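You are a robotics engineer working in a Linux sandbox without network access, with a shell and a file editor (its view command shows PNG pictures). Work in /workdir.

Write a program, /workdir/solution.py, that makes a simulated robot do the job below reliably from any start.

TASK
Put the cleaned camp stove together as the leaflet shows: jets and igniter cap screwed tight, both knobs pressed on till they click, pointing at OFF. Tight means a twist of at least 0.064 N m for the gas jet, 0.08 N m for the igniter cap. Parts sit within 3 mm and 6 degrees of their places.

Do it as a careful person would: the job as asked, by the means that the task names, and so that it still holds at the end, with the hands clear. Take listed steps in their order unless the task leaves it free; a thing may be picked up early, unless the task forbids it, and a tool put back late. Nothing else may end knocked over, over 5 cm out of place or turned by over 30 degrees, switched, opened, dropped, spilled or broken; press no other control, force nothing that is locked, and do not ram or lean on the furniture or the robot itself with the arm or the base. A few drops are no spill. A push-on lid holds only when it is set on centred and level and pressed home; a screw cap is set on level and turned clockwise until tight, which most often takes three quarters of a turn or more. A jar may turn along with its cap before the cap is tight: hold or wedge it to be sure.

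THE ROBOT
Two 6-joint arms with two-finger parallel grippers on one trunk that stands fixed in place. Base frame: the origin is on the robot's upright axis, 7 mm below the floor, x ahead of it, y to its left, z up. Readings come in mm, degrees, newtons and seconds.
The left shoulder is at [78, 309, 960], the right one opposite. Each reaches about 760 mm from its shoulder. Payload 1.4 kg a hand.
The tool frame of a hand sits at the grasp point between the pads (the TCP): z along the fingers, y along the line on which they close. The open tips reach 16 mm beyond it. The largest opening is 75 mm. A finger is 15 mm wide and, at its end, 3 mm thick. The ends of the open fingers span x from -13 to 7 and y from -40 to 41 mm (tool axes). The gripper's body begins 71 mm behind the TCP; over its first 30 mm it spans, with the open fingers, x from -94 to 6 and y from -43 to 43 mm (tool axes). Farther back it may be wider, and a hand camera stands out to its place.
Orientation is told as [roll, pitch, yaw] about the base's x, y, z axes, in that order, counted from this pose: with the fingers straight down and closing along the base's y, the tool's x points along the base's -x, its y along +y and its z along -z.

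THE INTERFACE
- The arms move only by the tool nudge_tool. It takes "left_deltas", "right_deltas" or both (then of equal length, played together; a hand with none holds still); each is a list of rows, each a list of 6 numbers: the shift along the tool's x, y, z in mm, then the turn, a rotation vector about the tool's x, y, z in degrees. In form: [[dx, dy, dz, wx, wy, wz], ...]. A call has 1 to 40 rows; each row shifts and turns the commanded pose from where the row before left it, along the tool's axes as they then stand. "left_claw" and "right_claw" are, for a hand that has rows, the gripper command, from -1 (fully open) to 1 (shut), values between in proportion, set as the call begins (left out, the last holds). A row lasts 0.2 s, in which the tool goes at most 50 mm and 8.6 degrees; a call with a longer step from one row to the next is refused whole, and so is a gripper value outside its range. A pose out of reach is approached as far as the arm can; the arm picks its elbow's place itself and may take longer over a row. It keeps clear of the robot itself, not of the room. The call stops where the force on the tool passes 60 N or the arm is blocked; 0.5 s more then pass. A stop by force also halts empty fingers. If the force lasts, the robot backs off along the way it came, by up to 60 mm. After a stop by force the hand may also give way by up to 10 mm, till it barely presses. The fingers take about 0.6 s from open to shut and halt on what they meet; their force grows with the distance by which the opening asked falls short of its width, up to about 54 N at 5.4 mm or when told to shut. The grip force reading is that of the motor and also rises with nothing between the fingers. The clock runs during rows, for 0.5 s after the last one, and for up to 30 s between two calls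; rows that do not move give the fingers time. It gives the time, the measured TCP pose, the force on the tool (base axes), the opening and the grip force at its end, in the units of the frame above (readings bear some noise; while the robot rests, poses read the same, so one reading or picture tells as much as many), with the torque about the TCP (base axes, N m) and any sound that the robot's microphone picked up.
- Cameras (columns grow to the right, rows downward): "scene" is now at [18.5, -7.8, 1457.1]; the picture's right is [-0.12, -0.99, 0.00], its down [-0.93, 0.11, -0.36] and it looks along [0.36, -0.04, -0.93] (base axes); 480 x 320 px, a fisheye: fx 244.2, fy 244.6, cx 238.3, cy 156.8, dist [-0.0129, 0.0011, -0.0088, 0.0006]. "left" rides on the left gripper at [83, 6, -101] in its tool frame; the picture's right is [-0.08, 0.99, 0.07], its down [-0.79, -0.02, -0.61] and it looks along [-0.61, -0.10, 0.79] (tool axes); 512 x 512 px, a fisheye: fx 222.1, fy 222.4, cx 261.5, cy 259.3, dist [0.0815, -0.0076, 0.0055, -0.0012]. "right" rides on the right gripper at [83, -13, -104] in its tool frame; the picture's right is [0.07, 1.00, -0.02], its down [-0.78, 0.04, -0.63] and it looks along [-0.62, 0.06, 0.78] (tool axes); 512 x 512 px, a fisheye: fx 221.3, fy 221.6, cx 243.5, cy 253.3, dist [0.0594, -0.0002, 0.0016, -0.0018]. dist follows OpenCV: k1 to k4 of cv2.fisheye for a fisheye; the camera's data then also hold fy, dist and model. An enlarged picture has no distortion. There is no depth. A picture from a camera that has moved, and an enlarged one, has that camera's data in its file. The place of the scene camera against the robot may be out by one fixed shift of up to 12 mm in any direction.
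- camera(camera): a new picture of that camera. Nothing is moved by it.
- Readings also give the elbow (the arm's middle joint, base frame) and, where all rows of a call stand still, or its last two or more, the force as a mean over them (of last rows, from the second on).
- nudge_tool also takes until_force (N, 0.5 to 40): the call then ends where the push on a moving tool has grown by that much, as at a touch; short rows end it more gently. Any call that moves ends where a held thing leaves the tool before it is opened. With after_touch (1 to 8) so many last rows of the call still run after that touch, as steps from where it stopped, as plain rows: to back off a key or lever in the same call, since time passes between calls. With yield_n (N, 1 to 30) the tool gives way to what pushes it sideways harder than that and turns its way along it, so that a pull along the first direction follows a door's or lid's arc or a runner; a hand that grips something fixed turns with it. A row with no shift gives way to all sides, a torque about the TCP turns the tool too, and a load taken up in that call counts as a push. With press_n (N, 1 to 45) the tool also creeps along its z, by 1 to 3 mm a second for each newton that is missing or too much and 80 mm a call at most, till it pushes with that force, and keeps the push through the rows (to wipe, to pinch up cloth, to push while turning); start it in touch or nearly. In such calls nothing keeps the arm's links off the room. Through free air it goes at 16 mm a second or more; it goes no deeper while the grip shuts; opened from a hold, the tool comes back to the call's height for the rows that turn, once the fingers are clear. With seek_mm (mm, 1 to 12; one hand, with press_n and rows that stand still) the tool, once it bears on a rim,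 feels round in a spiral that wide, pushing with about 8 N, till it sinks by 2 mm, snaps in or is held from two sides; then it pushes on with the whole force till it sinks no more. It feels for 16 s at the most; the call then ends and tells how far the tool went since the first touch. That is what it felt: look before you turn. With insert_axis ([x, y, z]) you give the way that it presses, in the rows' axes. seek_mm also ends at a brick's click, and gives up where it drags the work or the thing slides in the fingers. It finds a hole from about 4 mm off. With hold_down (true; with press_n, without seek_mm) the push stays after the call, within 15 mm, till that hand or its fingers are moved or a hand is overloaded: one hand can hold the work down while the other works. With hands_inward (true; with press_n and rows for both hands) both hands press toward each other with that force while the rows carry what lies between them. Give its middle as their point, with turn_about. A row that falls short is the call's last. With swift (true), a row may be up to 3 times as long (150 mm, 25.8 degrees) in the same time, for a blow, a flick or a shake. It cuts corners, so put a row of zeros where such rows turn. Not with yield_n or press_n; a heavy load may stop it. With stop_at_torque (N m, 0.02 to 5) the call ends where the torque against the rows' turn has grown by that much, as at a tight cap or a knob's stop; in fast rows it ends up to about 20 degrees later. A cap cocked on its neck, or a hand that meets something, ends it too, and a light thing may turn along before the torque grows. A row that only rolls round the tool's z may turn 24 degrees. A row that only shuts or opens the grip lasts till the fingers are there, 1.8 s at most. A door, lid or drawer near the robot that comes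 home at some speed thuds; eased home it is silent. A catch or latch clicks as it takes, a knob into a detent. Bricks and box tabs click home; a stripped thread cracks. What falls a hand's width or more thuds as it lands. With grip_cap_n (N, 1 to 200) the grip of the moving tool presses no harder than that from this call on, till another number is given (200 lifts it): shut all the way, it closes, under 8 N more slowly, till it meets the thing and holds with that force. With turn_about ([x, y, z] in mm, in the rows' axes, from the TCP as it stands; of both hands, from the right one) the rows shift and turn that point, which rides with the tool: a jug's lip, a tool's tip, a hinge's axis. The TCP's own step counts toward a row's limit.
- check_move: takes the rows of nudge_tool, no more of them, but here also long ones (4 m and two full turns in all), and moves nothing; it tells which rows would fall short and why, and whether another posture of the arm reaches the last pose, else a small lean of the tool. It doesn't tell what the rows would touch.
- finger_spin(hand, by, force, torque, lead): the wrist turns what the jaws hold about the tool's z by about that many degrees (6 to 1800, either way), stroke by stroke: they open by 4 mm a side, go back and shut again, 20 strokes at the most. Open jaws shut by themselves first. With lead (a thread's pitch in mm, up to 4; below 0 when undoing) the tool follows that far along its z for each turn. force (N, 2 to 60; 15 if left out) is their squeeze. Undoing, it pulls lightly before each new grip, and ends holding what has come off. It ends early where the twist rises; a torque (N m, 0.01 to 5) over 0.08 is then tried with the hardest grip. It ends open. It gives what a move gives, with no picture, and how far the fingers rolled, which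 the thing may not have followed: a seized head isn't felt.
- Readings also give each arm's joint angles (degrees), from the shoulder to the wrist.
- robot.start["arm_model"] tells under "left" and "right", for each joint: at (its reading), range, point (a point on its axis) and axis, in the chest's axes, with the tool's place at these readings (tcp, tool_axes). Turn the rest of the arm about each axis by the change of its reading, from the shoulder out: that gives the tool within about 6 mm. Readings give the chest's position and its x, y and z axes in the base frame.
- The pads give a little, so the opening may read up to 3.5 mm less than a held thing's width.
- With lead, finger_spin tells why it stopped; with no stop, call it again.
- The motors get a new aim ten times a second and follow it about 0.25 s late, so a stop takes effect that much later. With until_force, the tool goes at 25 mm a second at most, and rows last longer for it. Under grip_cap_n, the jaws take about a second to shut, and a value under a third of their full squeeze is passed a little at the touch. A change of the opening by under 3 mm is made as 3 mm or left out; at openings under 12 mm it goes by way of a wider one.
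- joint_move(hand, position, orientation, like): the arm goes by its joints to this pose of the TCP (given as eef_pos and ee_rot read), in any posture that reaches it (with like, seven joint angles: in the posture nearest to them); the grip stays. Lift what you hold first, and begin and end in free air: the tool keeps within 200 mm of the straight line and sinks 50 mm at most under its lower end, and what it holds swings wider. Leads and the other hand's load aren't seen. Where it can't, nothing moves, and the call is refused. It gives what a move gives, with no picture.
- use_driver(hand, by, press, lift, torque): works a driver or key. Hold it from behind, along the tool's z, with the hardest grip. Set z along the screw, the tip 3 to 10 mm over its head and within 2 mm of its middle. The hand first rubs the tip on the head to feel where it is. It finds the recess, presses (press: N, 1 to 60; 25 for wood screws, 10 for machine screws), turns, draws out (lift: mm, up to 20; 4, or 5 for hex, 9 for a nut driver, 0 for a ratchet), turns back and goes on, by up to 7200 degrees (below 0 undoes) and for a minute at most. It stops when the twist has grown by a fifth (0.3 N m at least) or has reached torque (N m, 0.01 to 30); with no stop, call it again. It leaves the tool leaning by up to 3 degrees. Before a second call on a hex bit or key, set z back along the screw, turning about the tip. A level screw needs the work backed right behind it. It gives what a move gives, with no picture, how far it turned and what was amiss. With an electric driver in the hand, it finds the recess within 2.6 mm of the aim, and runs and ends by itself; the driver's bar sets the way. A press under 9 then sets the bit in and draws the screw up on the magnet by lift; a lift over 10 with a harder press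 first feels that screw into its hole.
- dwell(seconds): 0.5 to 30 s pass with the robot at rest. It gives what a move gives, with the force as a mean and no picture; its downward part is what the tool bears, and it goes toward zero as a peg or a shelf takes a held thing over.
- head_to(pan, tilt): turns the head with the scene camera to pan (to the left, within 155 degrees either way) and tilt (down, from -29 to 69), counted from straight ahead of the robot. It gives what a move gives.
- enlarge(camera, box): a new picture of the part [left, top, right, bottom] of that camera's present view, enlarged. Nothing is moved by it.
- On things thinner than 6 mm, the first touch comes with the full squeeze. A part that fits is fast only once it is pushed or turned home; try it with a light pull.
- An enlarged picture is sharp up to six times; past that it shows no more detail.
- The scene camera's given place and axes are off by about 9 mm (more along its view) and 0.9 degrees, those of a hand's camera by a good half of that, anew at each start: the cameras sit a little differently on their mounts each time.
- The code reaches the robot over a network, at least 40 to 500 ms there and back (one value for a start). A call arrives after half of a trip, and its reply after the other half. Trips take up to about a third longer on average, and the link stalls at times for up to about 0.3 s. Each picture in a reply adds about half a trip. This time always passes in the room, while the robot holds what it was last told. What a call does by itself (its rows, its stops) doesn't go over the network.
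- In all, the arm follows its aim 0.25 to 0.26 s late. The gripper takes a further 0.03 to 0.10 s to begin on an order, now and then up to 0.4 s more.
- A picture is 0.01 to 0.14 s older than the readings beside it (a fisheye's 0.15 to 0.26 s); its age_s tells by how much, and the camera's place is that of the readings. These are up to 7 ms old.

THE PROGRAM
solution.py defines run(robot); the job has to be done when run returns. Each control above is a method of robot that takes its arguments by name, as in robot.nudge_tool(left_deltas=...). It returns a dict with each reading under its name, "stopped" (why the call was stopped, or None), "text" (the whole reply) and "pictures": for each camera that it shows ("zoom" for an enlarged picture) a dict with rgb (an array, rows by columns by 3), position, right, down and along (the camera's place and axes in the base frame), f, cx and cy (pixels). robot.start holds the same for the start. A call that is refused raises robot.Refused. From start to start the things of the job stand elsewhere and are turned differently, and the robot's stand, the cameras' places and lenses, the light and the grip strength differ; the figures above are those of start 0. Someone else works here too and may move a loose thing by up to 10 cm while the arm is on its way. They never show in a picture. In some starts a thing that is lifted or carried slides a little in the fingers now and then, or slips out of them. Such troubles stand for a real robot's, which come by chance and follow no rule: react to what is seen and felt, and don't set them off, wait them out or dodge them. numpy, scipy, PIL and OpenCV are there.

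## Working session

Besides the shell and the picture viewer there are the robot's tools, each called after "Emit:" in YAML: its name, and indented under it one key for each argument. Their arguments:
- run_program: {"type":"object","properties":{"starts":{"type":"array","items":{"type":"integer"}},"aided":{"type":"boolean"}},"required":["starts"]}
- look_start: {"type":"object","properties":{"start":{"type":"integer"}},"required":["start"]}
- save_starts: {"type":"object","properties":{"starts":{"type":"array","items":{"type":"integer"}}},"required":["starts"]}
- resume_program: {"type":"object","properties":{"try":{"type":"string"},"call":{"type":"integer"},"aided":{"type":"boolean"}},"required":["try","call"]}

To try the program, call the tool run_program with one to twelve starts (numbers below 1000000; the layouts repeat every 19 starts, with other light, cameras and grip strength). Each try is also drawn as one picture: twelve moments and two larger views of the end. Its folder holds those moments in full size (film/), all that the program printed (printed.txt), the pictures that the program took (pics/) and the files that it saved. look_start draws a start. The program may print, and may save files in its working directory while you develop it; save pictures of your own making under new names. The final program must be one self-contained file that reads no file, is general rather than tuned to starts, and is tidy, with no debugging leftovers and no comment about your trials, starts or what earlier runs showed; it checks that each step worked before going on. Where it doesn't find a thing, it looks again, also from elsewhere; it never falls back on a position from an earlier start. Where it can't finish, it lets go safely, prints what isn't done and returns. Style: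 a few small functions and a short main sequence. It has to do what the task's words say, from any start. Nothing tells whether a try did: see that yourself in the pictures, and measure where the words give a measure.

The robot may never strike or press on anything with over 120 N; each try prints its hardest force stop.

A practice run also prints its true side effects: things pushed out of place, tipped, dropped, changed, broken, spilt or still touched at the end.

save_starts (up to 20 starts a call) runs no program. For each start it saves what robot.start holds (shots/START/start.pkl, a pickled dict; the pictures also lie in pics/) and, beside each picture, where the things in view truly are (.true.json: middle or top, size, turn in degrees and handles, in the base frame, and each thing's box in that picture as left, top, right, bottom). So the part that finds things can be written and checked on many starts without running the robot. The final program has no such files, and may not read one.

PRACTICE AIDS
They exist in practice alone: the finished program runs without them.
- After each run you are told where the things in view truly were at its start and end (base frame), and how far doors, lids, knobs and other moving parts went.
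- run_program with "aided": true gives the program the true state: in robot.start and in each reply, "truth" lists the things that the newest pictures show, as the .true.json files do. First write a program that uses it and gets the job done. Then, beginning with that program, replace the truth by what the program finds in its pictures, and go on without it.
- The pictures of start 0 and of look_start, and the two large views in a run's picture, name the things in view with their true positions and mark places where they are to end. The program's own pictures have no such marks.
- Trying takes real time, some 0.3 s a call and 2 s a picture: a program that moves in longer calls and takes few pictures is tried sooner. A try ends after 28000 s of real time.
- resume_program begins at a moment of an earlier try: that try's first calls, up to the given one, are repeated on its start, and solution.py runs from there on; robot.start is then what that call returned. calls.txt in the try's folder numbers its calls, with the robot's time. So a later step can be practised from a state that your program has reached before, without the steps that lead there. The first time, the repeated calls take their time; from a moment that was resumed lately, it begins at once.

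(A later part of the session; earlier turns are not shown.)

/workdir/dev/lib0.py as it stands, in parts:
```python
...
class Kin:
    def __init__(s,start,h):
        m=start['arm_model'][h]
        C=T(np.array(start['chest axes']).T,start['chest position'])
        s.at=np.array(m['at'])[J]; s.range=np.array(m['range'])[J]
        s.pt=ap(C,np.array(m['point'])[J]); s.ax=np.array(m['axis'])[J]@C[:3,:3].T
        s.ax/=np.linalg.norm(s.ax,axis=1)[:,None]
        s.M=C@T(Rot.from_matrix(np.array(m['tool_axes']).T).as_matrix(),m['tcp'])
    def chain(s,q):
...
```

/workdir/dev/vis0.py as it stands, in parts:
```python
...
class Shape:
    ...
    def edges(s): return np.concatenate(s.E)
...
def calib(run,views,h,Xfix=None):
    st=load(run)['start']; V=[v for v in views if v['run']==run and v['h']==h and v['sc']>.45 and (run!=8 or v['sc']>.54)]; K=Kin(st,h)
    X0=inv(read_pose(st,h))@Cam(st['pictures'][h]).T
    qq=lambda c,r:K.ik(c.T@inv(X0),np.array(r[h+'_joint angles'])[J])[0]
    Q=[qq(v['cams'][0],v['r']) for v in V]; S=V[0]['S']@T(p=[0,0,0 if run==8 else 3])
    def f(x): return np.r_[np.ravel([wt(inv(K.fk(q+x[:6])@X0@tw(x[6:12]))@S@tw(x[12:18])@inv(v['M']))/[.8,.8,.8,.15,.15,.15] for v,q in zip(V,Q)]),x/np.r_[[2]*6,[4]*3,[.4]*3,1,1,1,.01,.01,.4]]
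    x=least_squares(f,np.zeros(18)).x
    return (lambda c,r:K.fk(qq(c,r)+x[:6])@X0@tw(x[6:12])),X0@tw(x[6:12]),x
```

View /tmp/m.png

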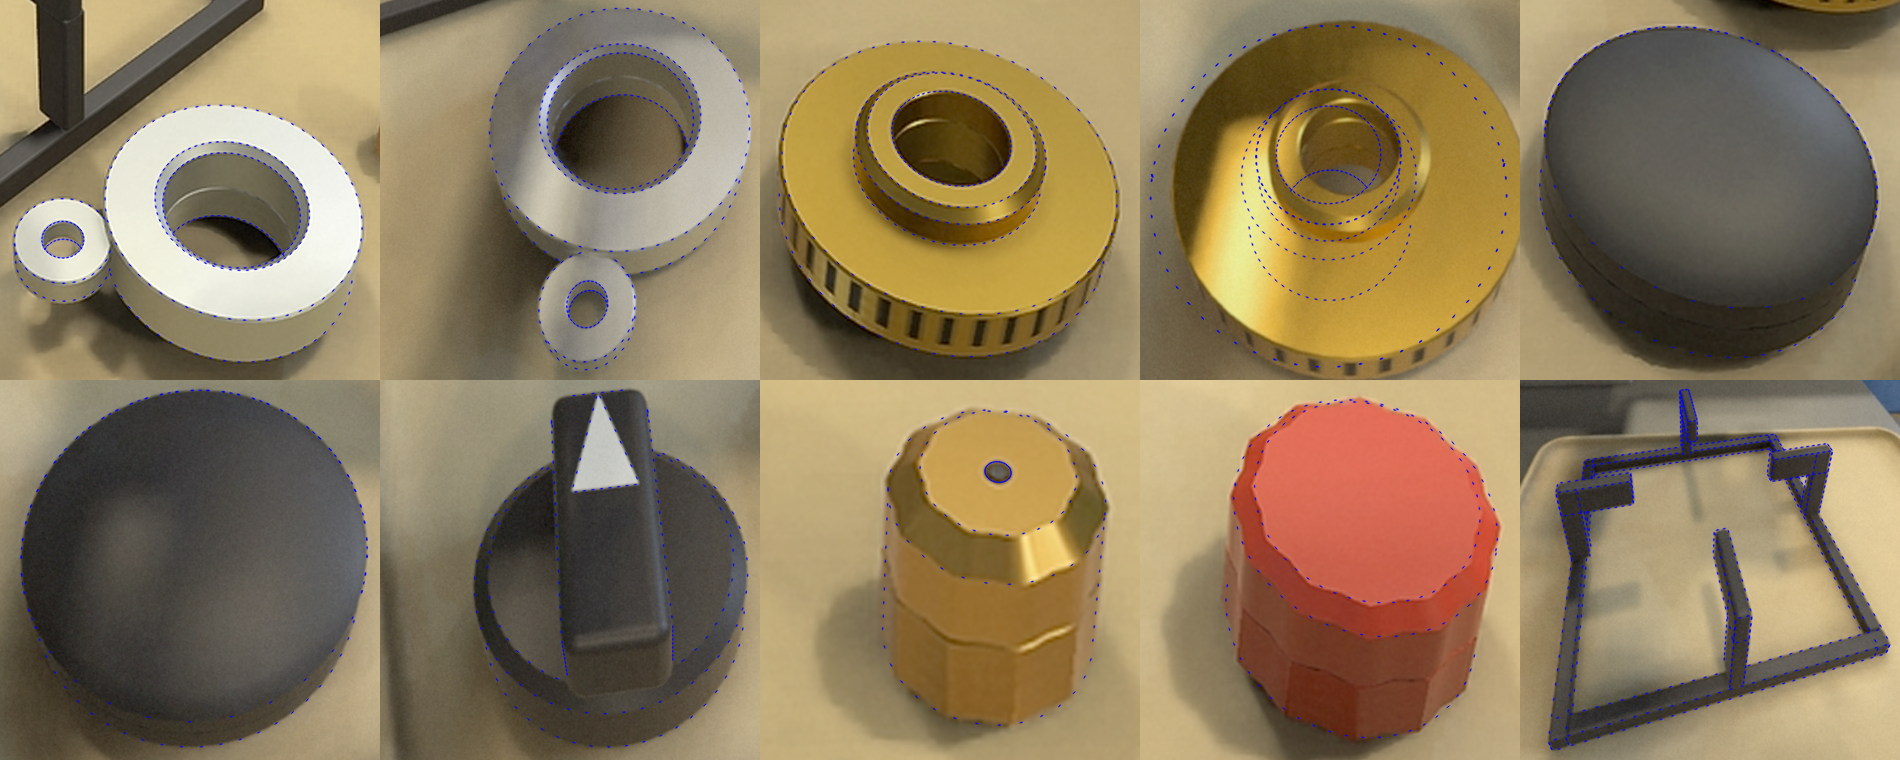

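```bash
mkdir -p /workdir/src; cd /workdir/src; cat > a_geometry.py <<'E'
"""Put the camp stove together in the order of its leaflet.

The scene camera finds the stove and the parts. Each hand camera then fits
known outlines to its pictures, first to calibrate the soft arm against the
stove, then to guide each part into its place. Lengths are in mm, angles in
degrees, and a pose is a 4 x 4 matrix in the base frame.
"""
from dataclasses import dataclass
from itertools import product

import cv2
import numpy as np
from scipy.optimize import least_squares
from scipy.spatial import ConvexHull
from scipy.spatial.transform import Rotation

RANDOM = np.random.default_rng(0)
norm = np.linalg.norm


class Trouble(Exception):
    """A step did not work."""


# ---------------------------------------------------------------- geometry

FINGERS_DOWN = np.diag([-1.0, 1.0, -1.0, 1.0])


def unit(v):
    return v / np.maximum(norm(v, axis=-1, keepdims=True), 1e-12)


def wrap(angle, period=360):
    return (angle + period / 2) % period - period / 2


def shift(x=0, y=0, z=0):
    pose = np.eye(4)
    pose[:3, 3] = x, y, z
    return pose


def twist(six):
    """The pose, or poses, for a shift followed by a rotation vector."""
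    six = np.array(six, float)
    pose = np.zeros(six.shape[:-1] + (4, 4))
    pose[..., :3, :3] = Rotation.from_rotvec(six[..., 3:], degrees=True).as_matrix()
    pose[..., :3, 3] = six[..., :3]
    pose[..., 3, 3] = 1
    return pose


def untwist(pose):
    return np.r_[pose[:3, 3], Rotation.from_matrix(pose[:3, :3]).as_rotvec(degrees=True)]


def spin(yaw):
    return twist([0, 0, 0, 0, 0, yaw])


def inv(pose):
    return np.linalg.inv(pose)


def apply(pose, points):
    return np.asarray(points) @ pose[:3, :3].T + pose[:3, 3]


def at(pose):
    return pose[:3, 3]


def about(point, motion):
    """The motion carried out about a point instead of the origin."""
    return shift(*point) @ motion @ shift(*-point)


def bearing(v):
    return np.degrees(np.arctan2(v[1], v[0]))


def yaw_of(pose):
    return bearing(pose[:, 0])


def tilt_of(pose):
    return np.degrees(np.arccos(np.clip(pose[2, 2], -1, 1)))


def levelled(pose):
    return shift(*at(pose)) @ spin(yaw_of(pose))
E
cat > b_shapes.py <<'E'
# ------------------------------------------------------------------ shapes

# Weights on log RGB that give more on a thing than beside it.
BLACK, WHITE = (-0.7, -0.7, -0.7), (0.7, 0.7, 0.7)
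BRASS, STEEL = (2.0, 2.0, -4.0), (-2.5, -2.5, 5.0)
RED, GREEN = (2.5, -2.5, 0.0), (-4.0, 5.0, -1.0)


class Shape:
    """A rigid thing as a camera sees it: edges to look for, solids that hide them.

    An edge sample is a point, a direction and a radius. With a radius the edge
    is round, and its outline lies that far beside the point.
    """

    def __init__(self, tint, pitch=2.0):
        self.tint, self.pitch = np.float32(tint), pitch
        self.edges = np.zeros((0, 7))
        self.solids = []

    def _add(self, points, direction, radius=0):
        for side in {radius, -radius}:
            rows = np.c_[points, np.broadcast_to(direction, points.shape), np.full(len(points), side)]
            self.edges = np.r_[self.edges, rows]

    def _spaced(self, length, least):
        count = max(least, int(length / self.pitch))
        return (np.arange(count) + 0.5) / count

    def line(self, a, b, radius=0):
        step = np.subtract(b, a)
        self._add(a + np.outer(self._spaced(norm(step), 2), step), unit(step), radius)

    def loop(self, corners, radius=0):
        for a, b in zip(corners, np.roll(corners, -1, axis=0)):
            self.line(a, b, radius)

    def solid(self, corners, section=None):
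        planes = np.unique(ConvexHull(corners).equations.round(5), axis=0)
        self.solids.append((planes, section))

    def prism(self, low, high):
        """A convex body between two loops of corners."""
        self.loop(low)
        self.loop(high)
        for a, b in zip(low, high):
            self.line(a, b)
        self.solid(np.r_[low, high])
        return self

    def block(self, low, high, radius=0, yaw=0):
        """A box between two corners, with edges rounded by the radius."""
        (x0, y0, z0), (x1, y1, z1) = np.add(low, radius), np.subtract(high, radius)
        low, high = (apply(spin(yaw), [(x0, y0, z), (x1, y0, z), (x1, y1, z), (x0, y1, z)]) for z in (z0, z1))
        self.loop(low, radius)
        self.loop(high, radius)
        for a, b in zip(low, high):
            self.line(a, b, radius)
        ball = radius * unit(np.array(list(product((-1, 0, 1), repeat=3))))
        self.solid((np.r_[low, high][:, None] + ball).reshape(-1, 3))
        return self

    def turned(self, profile, x=0, y=0):
        """An upright body of revolution with a section of (radius, height) corners."""
        for r, z in profile:
            if r:
                a = 2 * np.pi * self._spaced(2 * np.pi * r, 10)
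                self._add(np.c_[x + r * np.cos(a), y + r * np.sin(a), z + 0 * a], np.c_[-np.sin(a), np.cos(a), 0 * a])
        for (r0, z0), (r1, z1) in zip(profile, profile[1:]):
            if r0 == r1 and z1 > z0:
                self.line((x, y, z0), (x, y, z1), r0)
        (_, z0), (r, z1) = np.min(profile, axis=0), np.max(profile, axis=0)
        section = np.zeros((int(20 * (z1 - z0)) + 2, int(30 * r)), np.uint8)
        cv2.fillPoly(section, [np.int32(np.round(20 * np.subtract(profile, (0, z0))))], 1)
        section = cv2.erode(section, np.ones((5, 5))) > 0
        self.solid(list(product((x - r, x + r), (y - r, y + r), (z0, z1))), (section, (x, y, z0)))
        return self

    def hides(self, points, eye, behind=0.0):
        """Which lines of sight meet a solid, from so far behind their point on."""
        length, way = norm(eye - points, axis=1), unit(eye - points)
        hidden = np.zeros(len(points), bool)
        for planes, section in self.solids:
            rate = way @ planes[:, :3].T + 1e-9
            cross = -(points @ planes[:, :3].T + planes[:, 3] + 0.1) / rate
            enter = np.maximum(np.where(rate < 0, cross, -np.inf).max(axis=1), -behind)
            leave = np.minimum(np.where(rate > 0, cross, np.inf).min(axis=1), length)
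            met = np.flatnonzero(enter < leave)
            if section:
                table, foot = section
                steps = np.linspace(enter[met], leave[met], 24)
                x, y, z = (20 * (points[met] - foot + steps[..., None] * way[met])).T
                met = met[table[z.astype(int), np.hypot(x, y).astype(int)].any(axis=1)]
            hidden[met] = True
        return hidden

    def outline(self, eye):
        """Points and directions of the edges that can be seen from the eye."""
        points, ways, radii = self.edges[:, :3], self.edges[:, 3:6], self.edges[:, 6]
        points = points + radii[:, None] * unit(np.cross(ways, points - eye))
        seen = ~self.hides(points, eye, 2.0 * (radii != 0))
        return points[seen], ways[seen]

    def skin(self):
        """Points on the surface, to keep clear of."""
        points, ways, radii = self.edges[:, :3], self.edges[:, 3:6], self.edges[:, 6:]
        return np.unique(np.concatenate([points + radii * np.cross(ways, axis) for axis in np.eye(3)]), axis=0)

    def distance(self, points):
        """How far the nearest of the points stays outside the solids."""
        return min((points @ planes[:, :3].T + planes[:, 3]).max(axis=1).min() for planes, _ in self.solids)


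# The stove's frame lies on its steel plate between the burners: x to the large burner, y to the back.
BURNER_X, PANEL_Y, PEG = 82.0, -106.0, 54.2
TABLE_Z, TRAY_Z = -50.0, -45.3
BURNERS = {  # x, radius of the parts, of the well's bore and of the head's bore, offset of the electrode
    "small": (-BURNER_X, 23.5, 17.5, 12.6, 22.5),
    "large": (BURNER_X, 29.0, 21.5, 16.6, 26.3),
}


def pin(radius, height, chamfer):
    return [(0, 0), (radius, 0), (radius, height - chamfer), (radius - chamfer, height), (0, height)]


def stove_shape():
    stove = Shape(GREEN, 4.0).block((-165, -134.8, -44.5), (165, 72.2, -0.4), 4.0)
    stove.loop([(-158, -72.9, 0), (158, -72.9, 0), (158, 69.2, 0), (-158, 69.2, 0)])
    stove.pitch = 2.5
    for x, _, well, _, electrode in BURNERS.values():
        stove.turned([(well + 3.85, 0), (well + 3.85, 8.1), (well + 1.5, 8.1), (well, 6.6), (well, 0)], x)
        stove.turned([(0, 0), (5.9, 0), (5.9, 4.2), (2.9, 4.2), (2.9, 10.1), (2, 11), (0, 11)], x)
        stove.turned(pin(2.5, 26, 1.7), x + electrode, electrode)
        stove.turned(pin(3, 11.7, 1), x, PANEL_Y)
        for dx, dy in product((-PEG, PEG), repeat=2):
            stove.turned(pin(4, 9.1, 2.5), x + dx, dy)
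    return stove.turned(pin(9, 8.9, 1), 0, PANEL_Y)


def head_shape(radius, well, bore, electrode):
    spigot = well - 0.5
    head = Shape(STEEL).turned(
        [(bore, 0), (spigot, 0), (spigot, 8), (radius, 8), (radius, 21), (bore + 1.5, 21), (bore, 19.5)])
    return head.turned([(3.8, 12.5), (9, 12.5), (9, 18), (3.8, 18)], electrode, electrode)


def ring_shape(radius, bore):
    spigot = bore - 0.5
    return Shape(BRASS).turned([(8.2, 0), (spigot, 0), (spigot, 6.3), (radius, 6.3), (radius, 16),
                                (13.2, 16), (13.2, 20.5), (11.7, 22), (8.2, 22)])


def cap_shape(radius):
    return Shape(BLACK).turned([(0, 0), (radius, 0), (radius, 12), (0, 15.5)])


def support_shape():
    support = Shape(BLACK, 3.0)
    for yaw in range(0, 360, 90):
        support.block((59.3, -65, 0), (65, 65, 8), yaw=yaw)
        support.block((56.5, -2.5, 8), (65, 2.5, 41), yaw=yaw)
        support.block((33.6, -2.5, 40), (65, 2.5, 54), yaw=yaw)
    return support


ARROW = np.array([(-4, 2, 27), (4, 2, 27), (0, 15, 27)])


def knob_shape():
    knob = Shape(BLACK, 1.5).turned(pin(17, 13, 2)).block((-6, -16, 9), (6, 16, 27), 2.3)
    knob.pitch = 0.7
    knob.loop(ARROW)
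    return knob


def finger_shape(opening):
    """Both fingers in the tool's frame."""
    fingers = Shape(BLACK, 1.5)
    for side in (-1, 1):
        loops = []
        for z, thickness in ((16, 2.6), (-12, 7.1), (-56, 24.6)):
            front, back, y = 7 + 0.023 * (16 - z), -6.9 - 0.7 * (16 - z), opening / 2 + 0.4
            loops.append([(front, side * y, z), (front, side * (y + thickness), z),
                          (back, side * (y + thickness), z), (back, side * y, z)])
        fingers.prism(*loops[:2]).prism(*loops[1:])
    fingers.solid(list(product((-94, 14), (-65, 65), (-130, -56))))
    return fingers


STOVE = stove_shape()
PANEL = Shape(GREEN, 5.0).block((-164, -134, -1), (164, -73, 0))
TRAY = Shape(BRASS, 6.0).block((-175, -125, 13), (175, 125, 14))
E
cat > c_vision.py <<'E'
# ------------------------------------------------------------------ vision

class View:
    """A picture with its lens, its camera's pose and the things that block its sight."""

    def __init__(self, picture, pose, blockers=()):
        self.pose, self.blockers = pose, list(blockers)
        self.focal = np.float32([picture["f"], picture.get("fy", picture["f"])])
        self.centre = np.float32([picture["cx"], picture["cy"]])
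        self.fisheye = picture.get("model") == "fisheye"
        self.warp = np.float32([*picture["dist"][::-1], 1]) if self.fisheye else None
        self.rgb = cv2.GaussianBlur(np.float32(picture["rgb"]), (0, 0), 0.6 if self.fisheye else 0.9)

    def lens(self, local):
        """The pixels of points in the camera's frame."""
        if not self.fisheye:
            return local[..., :2] / np.maximum(local[..., 2:], 1) * self.focal + self.centre
        off_axis = np.hypot(local[..., :1], local[..., 1:2]) + 1e-6
        angle = np.arctan2(off_axis, local[..., 2:])
        angle = np.where(angle < 1.08, angle * np.polyval(self.warp, angle ** 2), 9)
        return local[..., :2] / off_axis * angle * self.focal + self.centre

    def project(self, points):
        return self.lens(apply(inv(self.pose), points))

    def covers(self, pixels):
        rows, columns = self.rgb.shape[:2]
        u, v = pixels[..., 0], pixels[..., 1]
        return (u > 3) & (v > 3) & (u < columns - 4) & (v < rows - 4)

    def blocked(self, points):
        hidden = np.zeros(len(points), bool)
        for shape, pose in self.blockers:
            hidden |= shape.hides(apply(inv(pose), points), apply(inv(pose), at(self.pose)))
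        return hidden


def camera_pose(picture):
    pose = shift(*picture["position"])
    pose[:3, :3] = Rotation.from_matrix(np.c_[picture["right"], picture["down"], picture["along"]]).as_matrix()
    return pose


def lookup(image, pixels):
    return cv2.remap(image, np.float32(pixels), None, cv2.INTER_LINEAR, borderMode=cv2.BORDER_REPLICATE)


def contrast(view, shape, poses, margin):
    """For each pose, how well the picture shows the shape's tint inside its outline and not outside (-1 to 1)."""
    eye = apply(inv(poses[len(poses) // 2]), at(view.pose))
    points, ways = shape.outline(eye)
    aside = margin * unit(np.cross(ways, points - eye))
    inward = shape.hides(points + aside, eye, np.inf).astype(int) - shape.hides(points - aside, eye, np.inf)
    rim = np.flatnonzero(inward)
    rim = rim[::1 + len(rim) // 120]
    points, aside = points[rim], aside[rim] * inward[rim, None]
    free = ~view.blocked(apply(poses[len(poses) // 2], points))
    probes = np.float32(np.r_[(points + aside)[free], (points - aside)[free]])
    if free.sum() < 6:
        return np.zeros(len(poses))
    tint = np.log(view.rgb + 12) @ shape.tint
    scores = []
    for batch in np.array_split(np.float32(inv(view.pose) @ poses), 1 + len(poses) // 2000):
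        pixels = view.lens(probes @ batch[:, :3, :3].transpose(0, 2, 1) + batch[:, None, :3, 3])
        inside, outside = np.split(np.where(view.covers(pixels), lookup(tint, pixels), np.nan), 2, axis=1)
        scores.append(np.nan_to_num(np.tanh(inside - outside)).mean(axis=1))
    return np.concatenate(scores)


def sweep(view, shape, pose, reach, step, yaws=(0,), margin=None, count=1):
    """The likeliest poses of a shape within reach of a pose, on the level, as (score, pose)."""
    line = np.arange(-(reach // step), reach // step + 1) * step
    moves = np.array([(x, y, 0) for x in line for y in line])
    found = []
    for yaw in yaws:
        poses = np.tile(about(at(pose), spin(yaw)) @ pose, (len(moves), 1, 1))
        poses[:, :3, 3] += moves
        scores = contrast(view, shape, poses, margin or step)
        for _ in range(count):
            best = scores.argmax()
            found.append((scores[best], poses[best].copy()))
            scores[norm(moves - moves[best], axis=1) < 20] = -1
    kept = []
    for score, pose in sorted(found, key=lambda item: -item[0]):
        if all(norm(at(pose) - at(other)) >= 20 for _, other in kept):
            kept.append((score, pose))
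    return kept[:count]


def hunt(view, shape, pose, spread, pivot, margins):
    """A random search round a pose that narrows with each of the margins."""
    poses = pose[None]
    for level, margin in enumerate(margins):
        steps = RANDOM.normal(size=(4000 if level == 0 else 1200, 6)) * spread * 0.5 ** (level + (level > 0))
        steps[len(steps) // 2] = 0
        poses = about(pivot, twist(steps)) @ poses[RANDOM.integers(len(poses), size=len(steps))]
        poses = poses[np.argsort(-contrast(view, shape, poses, margin))[:20]]
    return poses[0]


class Trace:
    """The picture's edges near a shape's outline, found along the outline's normals."""

    def __init__(self, view, shape, pose, blur):
        points, ways = shape.outline(apply(inv(pose), at(view.pose)))
        world, ways = apply(pose, points), ways @ pose[:3, :3].T
        aside = 0.6 * unit(np.cross(ways, world - at(view.pose)))
        seen = view.covers(view.project(world))
        seen[seen] = ~(view.blocked((world + aside)[seen]) | view.blocked((world - aside)[seen]))
        self.view, self.points, world = view, points[seen], world[seen]
        if not seen.any():
            return
        self.pixels = view.project(world)
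        self.normals = unit(view.project(world + 0.05 * ways[seen]) - self.pixels)[:, ::-1] * (1, -1)
        per_mm = view.focal[0] / np.median(norm(world - at(view.pose), axis=1))
        self.blur = max(blur * per_mm, 0.7 if view.fisheye else 1.0)
        self.offsets, self.strengths = self._peaks(int(3 * self.blur) + 3)

    def _peaks(self, reach):
        steps = np.arange(-reach, reach + 1)
        line = self.pixels[:, None] + steps[:, None] * self.normals[:, None]
        along = 1.2 * self.normals[:, None, ::-1] * (1, -1)
        colour = sum(lookup(self.view.rgb, line + k * along) for k in (-1, 0, 1)) / 3
        slope = norm(colour[:, 2:] - colour[:, :-2], axis=2)
        a, b, c = slope[:, :-2], slope[:, 1:-1], slope[:, 2:]
        strength = np.maximum((b > a) * (b >= c) * b / (colour[:, 2:-2].mean(axis=2) + 20) - 0.06, 0)
        offsets = steps[2:-2] + np.clip((a - c) / np.minimum(2 * (a - 2 * b + c), -1e-6), -0.5, 0.5)
        return offsets, strength / (strength + 0.3)

    def match(self, pose, pivot):
        """Each point's way to its edge in blur widths, the trust in it, and its rate with the pose."""
        world = apply(pose, self.points)
        pixels = self.view.project(world)
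        gaps = (self.offsets - ((pixels - self.pixels) * self.normals).sum(axis=1, keepdims=True)) / self.blur
        shares = self.strengths * np.exp(-gaps ** 2 / 2)
        total = shares.sum(axis=1) + 1e-9
        rate = np.stack([((self.view.project(world + 0.01 * axis) - pixels) * self.normals).sum(axis=1)
                         for axis in np.eye(3)], axis=1) / (0.01 * self.blur)
        rate[norm(rate, axis=1) > 1e3] = 0
        return (shares * gaps).sum(axis=1) / total, total / (total + 0.15), \
            np.c_[rate, np.radians(np.cross(world - pivot, rate))]


def fit(views, shape, pose, spread, blurs, pivot=None, start=None):
    """Settle a shape on the pictures' edges. Gives its pose and the share of its outline that was found.

    The pose is expected within the spread (shift, then turn about the pivot); blurs are the search widths in mm.
    """
    pivot = at(pose) if pivot is None else pivot
    stiffness = np.diag(4 / np.square(spread, dtype=float))
    change = np.zeros(6) if start is None else untwist(about(-pivot, start @ inv(pose)))
    for blur in blurs:
        traces = [Trace(view, shape, about(pivot, twist(change)) @ pose, blur) for view in views]
        traces = [trace for trace in traces if len(trace.points)]
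        if not traces:
            return pose, 0.0
        for _ in range(5):
            matches = [trace.match(about(pivot, twist(change)) @ pose, pivot + change[:3]) for trace in traces]
            gap, trust, rate = map(np.concatenate, zip(*matches))
            weighted = rate.T * trust
            change += 1.3 * np.linalg.solve(weighted @ rate + stiffness, weighted @ gap - stiffness @ change)
    return about(pivot, twist(change)) @ pose, trust.sum() / (len(trust) + 5)
E
cat > d_arm.py <<'E'
# --------------------------------------------------------------------- arm

JOINTS = [0, 1, 3, 4, 5, 6]
STRAIGHT_ELBOW = 14.0


class Camera:
    """Takes pictures; a subclass tells where the camera truly is and what blocks its sight."""

    def __init__(self, robot, name):
        self.robot, self.name = robot, name
        self.picture = robot.start["pictures"][name]

    def wide_view(self):
        self.picture = self.robot.camera(camera=self.name)["pictures"][self.name]
        return self.view(self.picture)

    def close_view(self, point, radius):
        """An enlarged picture of what lies within the radius of a point."""
        wide = View(self.picture, self.eye())
        rows, columns = wide.rgb.shape[:2]
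        half = np.clip(wide.focal[0] * radius / norm(point - at(wide.pose)), 36, 150)
        u, v = np.clip(wide.project(point), half, (columns - half, rows - half))
        box = [int(edge) for edge in (u - half, v - half, u + half, v + half)]
        return self.view(self.robot.enlarge(camera=self.name, box=box)["pictures"]["zoom"])


class Head(Camera):
    """The scene camera."""

    def __init__(self, robot):
        super().__init__(robot, "scene")
        self.correction = np.eye(4)

    def eye(self):
        return self.correction @ camera_pose(self.picture)

    def view(self, picture):
        return View(picture, self.correction @ camera_pose(picture))

    def face(self, pan, tilt):
        self.robot.head_to(pan=pan, tilt=tilt)
        return self.wide_view()


class Arm(Camera):
    """An arm with its hand camera. Joint angles are true ones: the readings plus the offsets."""

    def __init__(self, robot, name):
        super().__init__(robot, name)
        self.reply = robot.start
        model = robot.start["arm_model"][name]
        chest = shift(*robot.start["chest position"])
        self.zero = np.array(model["at"])[JOINTS]
        self.low, self.high = np.array(model["range"])[JOINTS].T
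        self.low[2] = STRAIGHT_ELBOW + 4
        self.pivots = apply(chest, model["point"])[JOINTS]
        self.axes = unit(np.array(model["axis"])[JOINTS])
        self.rest = chest @ shift(*model["tcp"])
        self.rest[:3, :3] = Rotation.from_matrix(np.transpose(model["tool_axes"])).as_matrix()
        self.offsets = np.zeros(6)
        self.read = self.sent = self.zero
        self.told_mount = self.mount = inv(self.told_pose()) @ camera_pose(self.picture)

    def reading(self, name):
        return np.array(self.reply[f"{self.name}_{name}"])

    def told_pose(self):
        turn = Rotation.from_euler("xyz", self.reading("ee_rot"), degrees=True).as_rotvec(degrees=True)
        return twist([*self.reading("eef_pos"), *turn]) @ FINGERS_DOWN

    def chain(self, angles):
        """The tool's pose and its rates of shift and turn with each joint, per radian."""
        pose, pivots, axes = np.eye(4), [], []
        for pivot, axis, angle in zip(self.pivots, self.axes, np.radians(angles - self.zero)):
            pivots.append(apply(pose, pivot))
            axes.append(pose[:3, :3] @ axis)
            link = np.eye(4)
            link[:3, :3] = cv2.Rodrigues(axis * angle)[0]
            link[:3, 3] = pivot - link[:3, :3] @ pivot
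            pose = pose @ link
        pose = pose @ self.rest
        return pose, np.c_[np.cross(axes, at(pose) - pivots), axes].T

    def forward(self, angles):
        return self.chain(angles)[0]

    def solve(self, goal, angles=(0, 40, 80, 50, 90, 0), margin=1.0):
        """The joint angles that come nearest to a pose, and by how much they miss it."""
        angles = np.array(angles, float)
        for _ in range(25):
            pose, rates = self.chain(angles)
            rates[3:] *= 200
            miss = np.r_[at(goal) - at(pose), 200 * cv2.Rodrigues(goal[:3, :3] @ pose[:3, :3].T)[0].ravel()]
            step = np.degrees(np.linalg.solve(rates.T @ rates + 30 * np.eye(6), rates.T @ miss))
            step *= 20 / max(20, np.abs(step).max())
            before = angles
            angles = np.clip(angles + step, self.low + self.offsets + margin, self.high + self.offsets - margin)
            if np.abs(angles - before).max() < 0.003:
                break
        return angles, norm(miss)

    def note(self, told):
        self.read = self.solve(told, self.reading("joint angles")[JOINTS], margin=-20)[0]

    @property
    def angles(self):
        return self.read + self.offsets

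    @property
    def aim(self):
        return self.sent + self.offsets

    @property
    def pose(self):
        return self.forward(self.angles)

    @property
    def opening(self):
        return float(self.reading("opening"))

    def eye(self):
        return self.pose @ self.mount

    def view(self, picture):
        self.note(camera_pose(picture) @ inv(self.told_mount))
        return View(picture, self.eye(), [(finger_shape(self.opening), self.pose)])

    def follow(self, path, rest=0, opening=None, **options):
        """Go through joint angles, one row each, and rest for some rows. Gives why it stopped, if it did."""
        rows = []
        for angles in path:
            rows += self._rows(self.sent, angles - self.offsets)
            self.sent = angles - self.offsets
        rows += [[0.0] * 6] * rest
        if opening is not None:
            options[f"{self.name}_claw"] = float(np.clip(1 - opening / 37.5, -1, 1))
        for first in range(0, len(rows), 40):
            self.reply = self.robot.nudge_tool(**{f"{self.name}_deltas": rows[first:first + 40]}, **options)
            self.note(self.told_pose())
            if self.reply["stopped"] or "short" in self.reply["text"]:
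                reason = self.reply["stopped"] or "out of reach"
                self.halt()
                return reason
        return None

    def _rows(self, start, end):
        row = untwist(inv(self.forward(start)) @ self.forward(end))
        if norm(row[:3]) < 49 and norm(row[3:]) < 8.5:
            return [row.tolist()]
        return self._rows(start, (start + end) / 2) + self._rows((start + end) / 2, end)

    def halt(self):
        """Command the arm to where it is, so that its command is known again."""
        self.sent = self.read
        self.reply = self.robot.joint_move(hand=self.name, position=self.reading("eef_pos").tolist(),
                                           orientation=self.reading("ee_rot").tolist(),
                                           like=self.reading("joint angles").tolist())
        self.note(self.told_pose())

    def route(self, goals, step=40.0, turn=8.0, angles=None):
        """Joint angles along straight lines through poses, a step of so many mm or degrees apart."""
        angles = self.aim if angles is None else angles
        path, pose = [], self.forward(angles)
        for goal in goals:
            motion = untwist(about(-at(pose), goal @ inv(pose)))
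            count = int(max(norm(motion[:3]) / step, norm(motion[3:]) / turn)) + 1
            for share in np.arange(1, count + 1) / count:
                angles = self.solve(about(at(pose), twist(share * motion)) @ pose, angles)[0]
                path.append(angles)
            pose = goal
        return path

    def move(self, *goals, step=40.0, turn=8.0, **options):
        return self.follow(self.route(goals, step, turn), **options)

    def heading(self, point):
        return bearing(point - self.pivots[0])

    def span(self, point):
        return norm((point - self.pivots[0])[:2])


def hand_pose(point, yaw, lean):
    """The tool's pose with the lowest edge of its fingertips at a point, leaning away from its camera."""
    turn = spin(yaw) @ twist([0, 0, 0, 0, -lean, 0]) @ FINGERS_DOWN
    middle, lowest = apply(turn, (0.3 + lean / 11, 0, 16)), apply(turn, (7, 0, 16))
    return shift(*(point - np.r_[middle[:2], lowest[2]])) @ turn
E
cat > e_survey.py <<'E'
# ------------------------------------------------------ finding the stove

LEVEL = 0.05
BENCH = np.array([560.0, 0.0, 800.0])


def find_stove(head):
    """The stove's pose by the scene camera, from its green control panel."""
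    view = head.close_view(BENCH, 420)
    middle = shift(0, -PANEL_Y)
    _, panel = sweep(view, PANEL, shift(*BENCH) @ middle, 330, 12, range(0, 180, 6))[0]
    _, panel = sweep(view, PANEL, panel, 16, 3, range(-6, 7))[0]
    view = head.close_view(apply(panel, (0, PANEL_Y, 0)), 250)
    fits = [fit([view], STOVE, pose, (20, 20, 15, 0.5, 0.5, 4), (12, 8, 5, 3, 2, 1))
            for pose in (panel, panel @ inv(middle) @ spin(180) @ middle)]
    return max(fits, key=lambda item: item[1])
E
cat > ../dev/build.py <<'E'
import glob,sys
def source(): return '\n\n'.join(open(f).read() for f in sorted(glob.glob('/workdir/src/*.py')))
if __name__=='__main__':
    s=source(); open('/workdir/dev/sol.py','w').write(s)
    for f in sys.argv[1:]: s+='\n\n'+open(f'/workdir/dev/{f}.py').read()
    open('/workdir/solution.py','w').write(s); compile(s,'solution.py','exec')
E
cat > ../dev/x_scene.py <<'E'
import pickle
def run(robot):
    arms=[Arm(robot,n) for n in('left','right')]
    for a,s in zip(arms,(1,-1)):
        if abs(at(a.pose)[1])<380: a.move(hand_pose(np.array([250,s*480,990]),0,0))
    head=Head(robot); head.face(0,52); P=[]
    head.view=lambda p:P.append(p)
    head.close_view(BENCH,420)
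    truth=robot.camera(camera='scene')['truth']
    st=np.array([t for t in truth if t['name']=='camp stove'][0]['centre'])
    head.close_view(st,250)
    for s in(1,-1): head.close_view(np.array([560,st[1]+s*310,760]),260)
    pickle.dump(dict(P=P,truth=truth,wide=head.picture),open('scene.pkl','wb'))
E
cd ..; python3 dev/build.py x_scene
```

```text
(no output)
```

Emit:
run_program:
  starts: [2,4,7]
  aided: true

```text
start 2: the program ran to its end; ended at 5 s after 7 calls; force stops 0; side effects: none; picture: runs/009_start2/film.png
truly, at the start (base frame, mm): camp stove middle [641.0, -65.0, 781.0], turned -162.0 degrees; small burner head middle [584.0, 240.0, 759.0], turned 65.0 degrees; small flame ring middle [514.0, 200.0, 759.0], turned -112.0 degrees; small burner cap middle [504.0, 296.0, 756.0], turned -90.0 degrees; pan support middle [717.0, 229.0, 775.0], turned 98.0 degrees; large burner head middle [558.0, -351.0, 759.0], turned -29.0 degrees; large flame ring middle [479.0, -447.0, 759.0], turned 29.0 degrees; large burner cap middle [480.0, -373.0, 756.0], turned -5.0 degrees; pan support middle [696.0, -362.0, 775.0], turned -85.0 degrees; gas jet middle [595.0, 141.0, 756.0], turned -27.0 degrees; gas knob middle [518.0, 134.0, 762.0], turned -89.0 degrees; gas jet middle [542.0, -277.0, 756.0], turned -20.0 degrees; gas knob middle [479.0, -265.0, 762.0], turned -165.0 degrees; igniter cap middle [552.0, 295.0, 758.0], turned -57.0 degrees
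truly, at the end (base frame, mm): camp stove middle [641.0, -65.0, 781.0], turned -162.0 degrees; small burner head middle [584.0, 240.0, 759.0], turned 65.0 degrees; small flame ring middle [514.0, 200.0, 759.0], turned -112.0 degrees; small burner cap middle [504.0, 296.0, 756.0], turned -90.0 degrees; pan support middle [717.0, 229.0, 775.0], turned 98.0 degrees; large burner head middle [558.0, -351.0, 759.0], turned -29.0 degrees; large flame ring middle [479.0, -447.0, 759.0], turned 29.0 degrees; large burner cap middle [480.0, -373.0, 756.0], turned -5.0 degrees; pan support middle [696.0, -362.0, 775.0], turned -85.0 degrees; gas jet middle [595.0, 141.0, 756.0], turned -27.0 degrees; gas knob middle [518.0, 134.0, 762.0], turned -89.0 degrees; gas jet middle [542.0, -277.0, 756.0], turned -20.0 degrees; gas knob middle [479.0, -265.0, 762.0], turned -165.0 degrees; igniter cap middle [552.0, 295.0, 758.0], turned -57.0 degrees

start 4: the program ran to its end; ended at 10 s after 9 calls; force stops 0; side effects: none; picture: runs/009_start4/film.png
truly, at the start (base frame, mm): camp stove middle [538.0, 92.0, 789.0], turned 1.0 degrees; small burner head middle [464.0, 335.0, 767.0], turned 14.0 degrees; small flame ring middle [369.0, 429.0, 767.0], turned -147.0 degrees; small burner cap middle [402.0, 323.0, 764.0], turned 111.0 degrees; pan support middle [610.0, 326.0, 783.0], turned -84.0 degrees; large burner head middle [503.0, -223.0, 767.0], turned 14.0 degrees; large flame ring middle [421.0, -315.0, 767.0], turned -117.0 degrees; large burner cap middle [386.0, -238.0, 764.0], turned 162.0 degrees; pan support middle [608.0, -243.0, 783.0], turned -9.0 degrees; gas jet middle [461.0, 257.0, 764.0], turned 114.0 degrees; gas knob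 middle [369.0, 282.0, 770.0], turned -91.0 degrees; gas jet middle [462.0, -152.0, 764.0], turned -42.0 degrees; gas knob middle [409.0, -184.0, 770.0], turned -26.0 degrees; igniter cap middle [485.0, 429.0, 766.0], turned 13.0 degrees; beige parts tray middle [530.0, -247.0, 758.0], turned -86.0 degrees; beige parts tray middle [512.0, 362.0, 758.0], turned -87.0 degrees
truly, at the end (base frame, mm): camp stove middle [538.0, 92.0, 789.0], turned 1.0 degrees; small burner head middle [464.0, 335.0, 767.0], turned 14.0 degrees; small flame ring middle [369.0, 429.0, 767.0], turned -147.0 degrees; small burner cap middle [402.0, 323.0, 764.0], turned 111.0 degrees; pan support middle [610.0, 326.0, 783.0], turned -84.0 degrees; large burner head middle [503.0, -223.0, 767.0], turned 14.0 degrees; large flame ring middle [421.0, -315.0, 767.0], turned -117.0 degrees; large burner cap middle [386.0, -238.0, 764.0], turned 162.0 degrees; pan support middle [608.0, -243.0, 783.0], turned -9.0 degrees; gas knob middle [369.0, 282.0, 770.0], turned -91.0 degrees; gas jet middle [462.0, -152.0, 764.0], turned -42.0 degrees; gas knob middle [409.0, -184.0, 770.0], turned -26.0 degrees; igniter cap middle [485.0, 429.0, 766.0], turned 13.0 degrees; beige parts tray middle [512.0, 362.0, 758.0], turned -87.0 degrees; beige parts tray middle [530.0, -247.0, 758.0], turned -86.0 degrees

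start 7: the program ran to its end; ended at 2 s after 7 calls; force stops 0; side effects: none; picture: runs/009_start7/film.png
truly, at the start (base frame, mm): camp stove middle [546.0, 122.0, 781.0], turned -85.0 degrees; small burner head middle [474.0, 434.0, 758.0], turned 64.0 degrees; small flame ring middle [421.0, 392.0, 759.0], turned -120.0 degrees; small burner cap middle [387.0, 481.0, 756.0], turned -43.0 degrees; pan support middle [599.0, 393.0, 775.0], turned -101.0 degrees; large burner head middle [548.0, -207.0, 758.0], turned 163.0 degrees; large flame ring middle [471.0, -180.0, 759.0], turned -89.0 degrees; large burner cap middle [446.0, -275.0, 756.0], turned 82.0 degrees; pan support middle [660.0, -170.0, 775.0], turned 101.0 degrees; gas knob middle [392.0, 330.0, 761.0], turned -119.0 degrees; gas jet middle [521.0, -93.0, 756.0], turned 19.0 degrees; gas knob middle [435.0, -114.0, 761.0], turned -9.0 degrees; igniter cap middle [465.0, 516.0, 758.0], turned 82.0 degrees; beige parts tray middle [523.0, 428.0, 750.0], turned -85.0 degrees; beige parts tray middle [581.0, -190.0, 750.0], turned -88.0 degrees
truly, at the end (base frame, mm): camp stove middle [546.0, 122.0, 781.0], turned -85.0 degrees; small burner head middle [474.0, 434.0, 758.0], turned 64.0 degrees; small flame ring middle [421.0, 392.0, 759.0], turned -120.0 degrees; small burner cap middle [387.0, 481.0, 756.0], turned -43.0 degrees; pan support middle [599.0, 393.0, 775.0], turned -101.0 degrees; large burner head middle [548.0, -207.0, 758.0], turned 163.0 degrees; large flame ring middle [471.0, -180.0, 759.0], turned -89.0 degrees; large burner cap middle [446.0, -275.0, 756.0], turned 82.0 degrees; pan support middle [660.0, -170.0, 775.0], turned 101.0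 degrees; gas knob middle [392.0, 330.0, 761.0], turned -119.0 degrees; gas jet middle [521.0, -93.0, 756.0], turned 19.0 degrees; gas knob middle [435.0, -114.0, 761.0], turned -9.0 degrees; igniter cap middle [465.0, 516.0, 758.0], turned 82.0 degrees; beige parts tray middle [523.0, 428.0, 750.0], turned -85.0 degrees; beige parts tray middle [581.0, -190.0, 750.0], turned -88.0 degrees
```

```bash
cd /workdir; ls -la --time-style=full-iso runs/*/scene.pkl runs/0{09,10,11}*/solution.py
```

```text
-rw-r--r-- 1 agent agent 3229496 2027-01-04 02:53:10.639752667 +0000 runs/009_start2/scene.pkl
-rw-r--r-- 1 agent agent   28067 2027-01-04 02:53:04.393529019 +0000 runs/009_start2/solution.py
-rw-r--r-- 1 agent agent 3229756 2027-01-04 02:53:12.909712721 +0000 runs/009_start4/scene.pkl
-rw-r--r-- 1 agent agent   28067 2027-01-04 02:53:02.953601755 +0000 runs/009_start4/solution.py
-rw-r--r-- 1 agent agent 3229756 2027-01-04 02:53:09.172301964 +0000 runs/009_start7/scene.pkl
-rw-r--r-- 1 agent agent   28067 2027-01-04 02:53:04.348391122 +0000 runs/009_start7/solution.pyls: cannot access 'runs/010*/solution.py': No such file or directory
ls: cannot access 'runs/011*/solution.py': No such file or directory
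```

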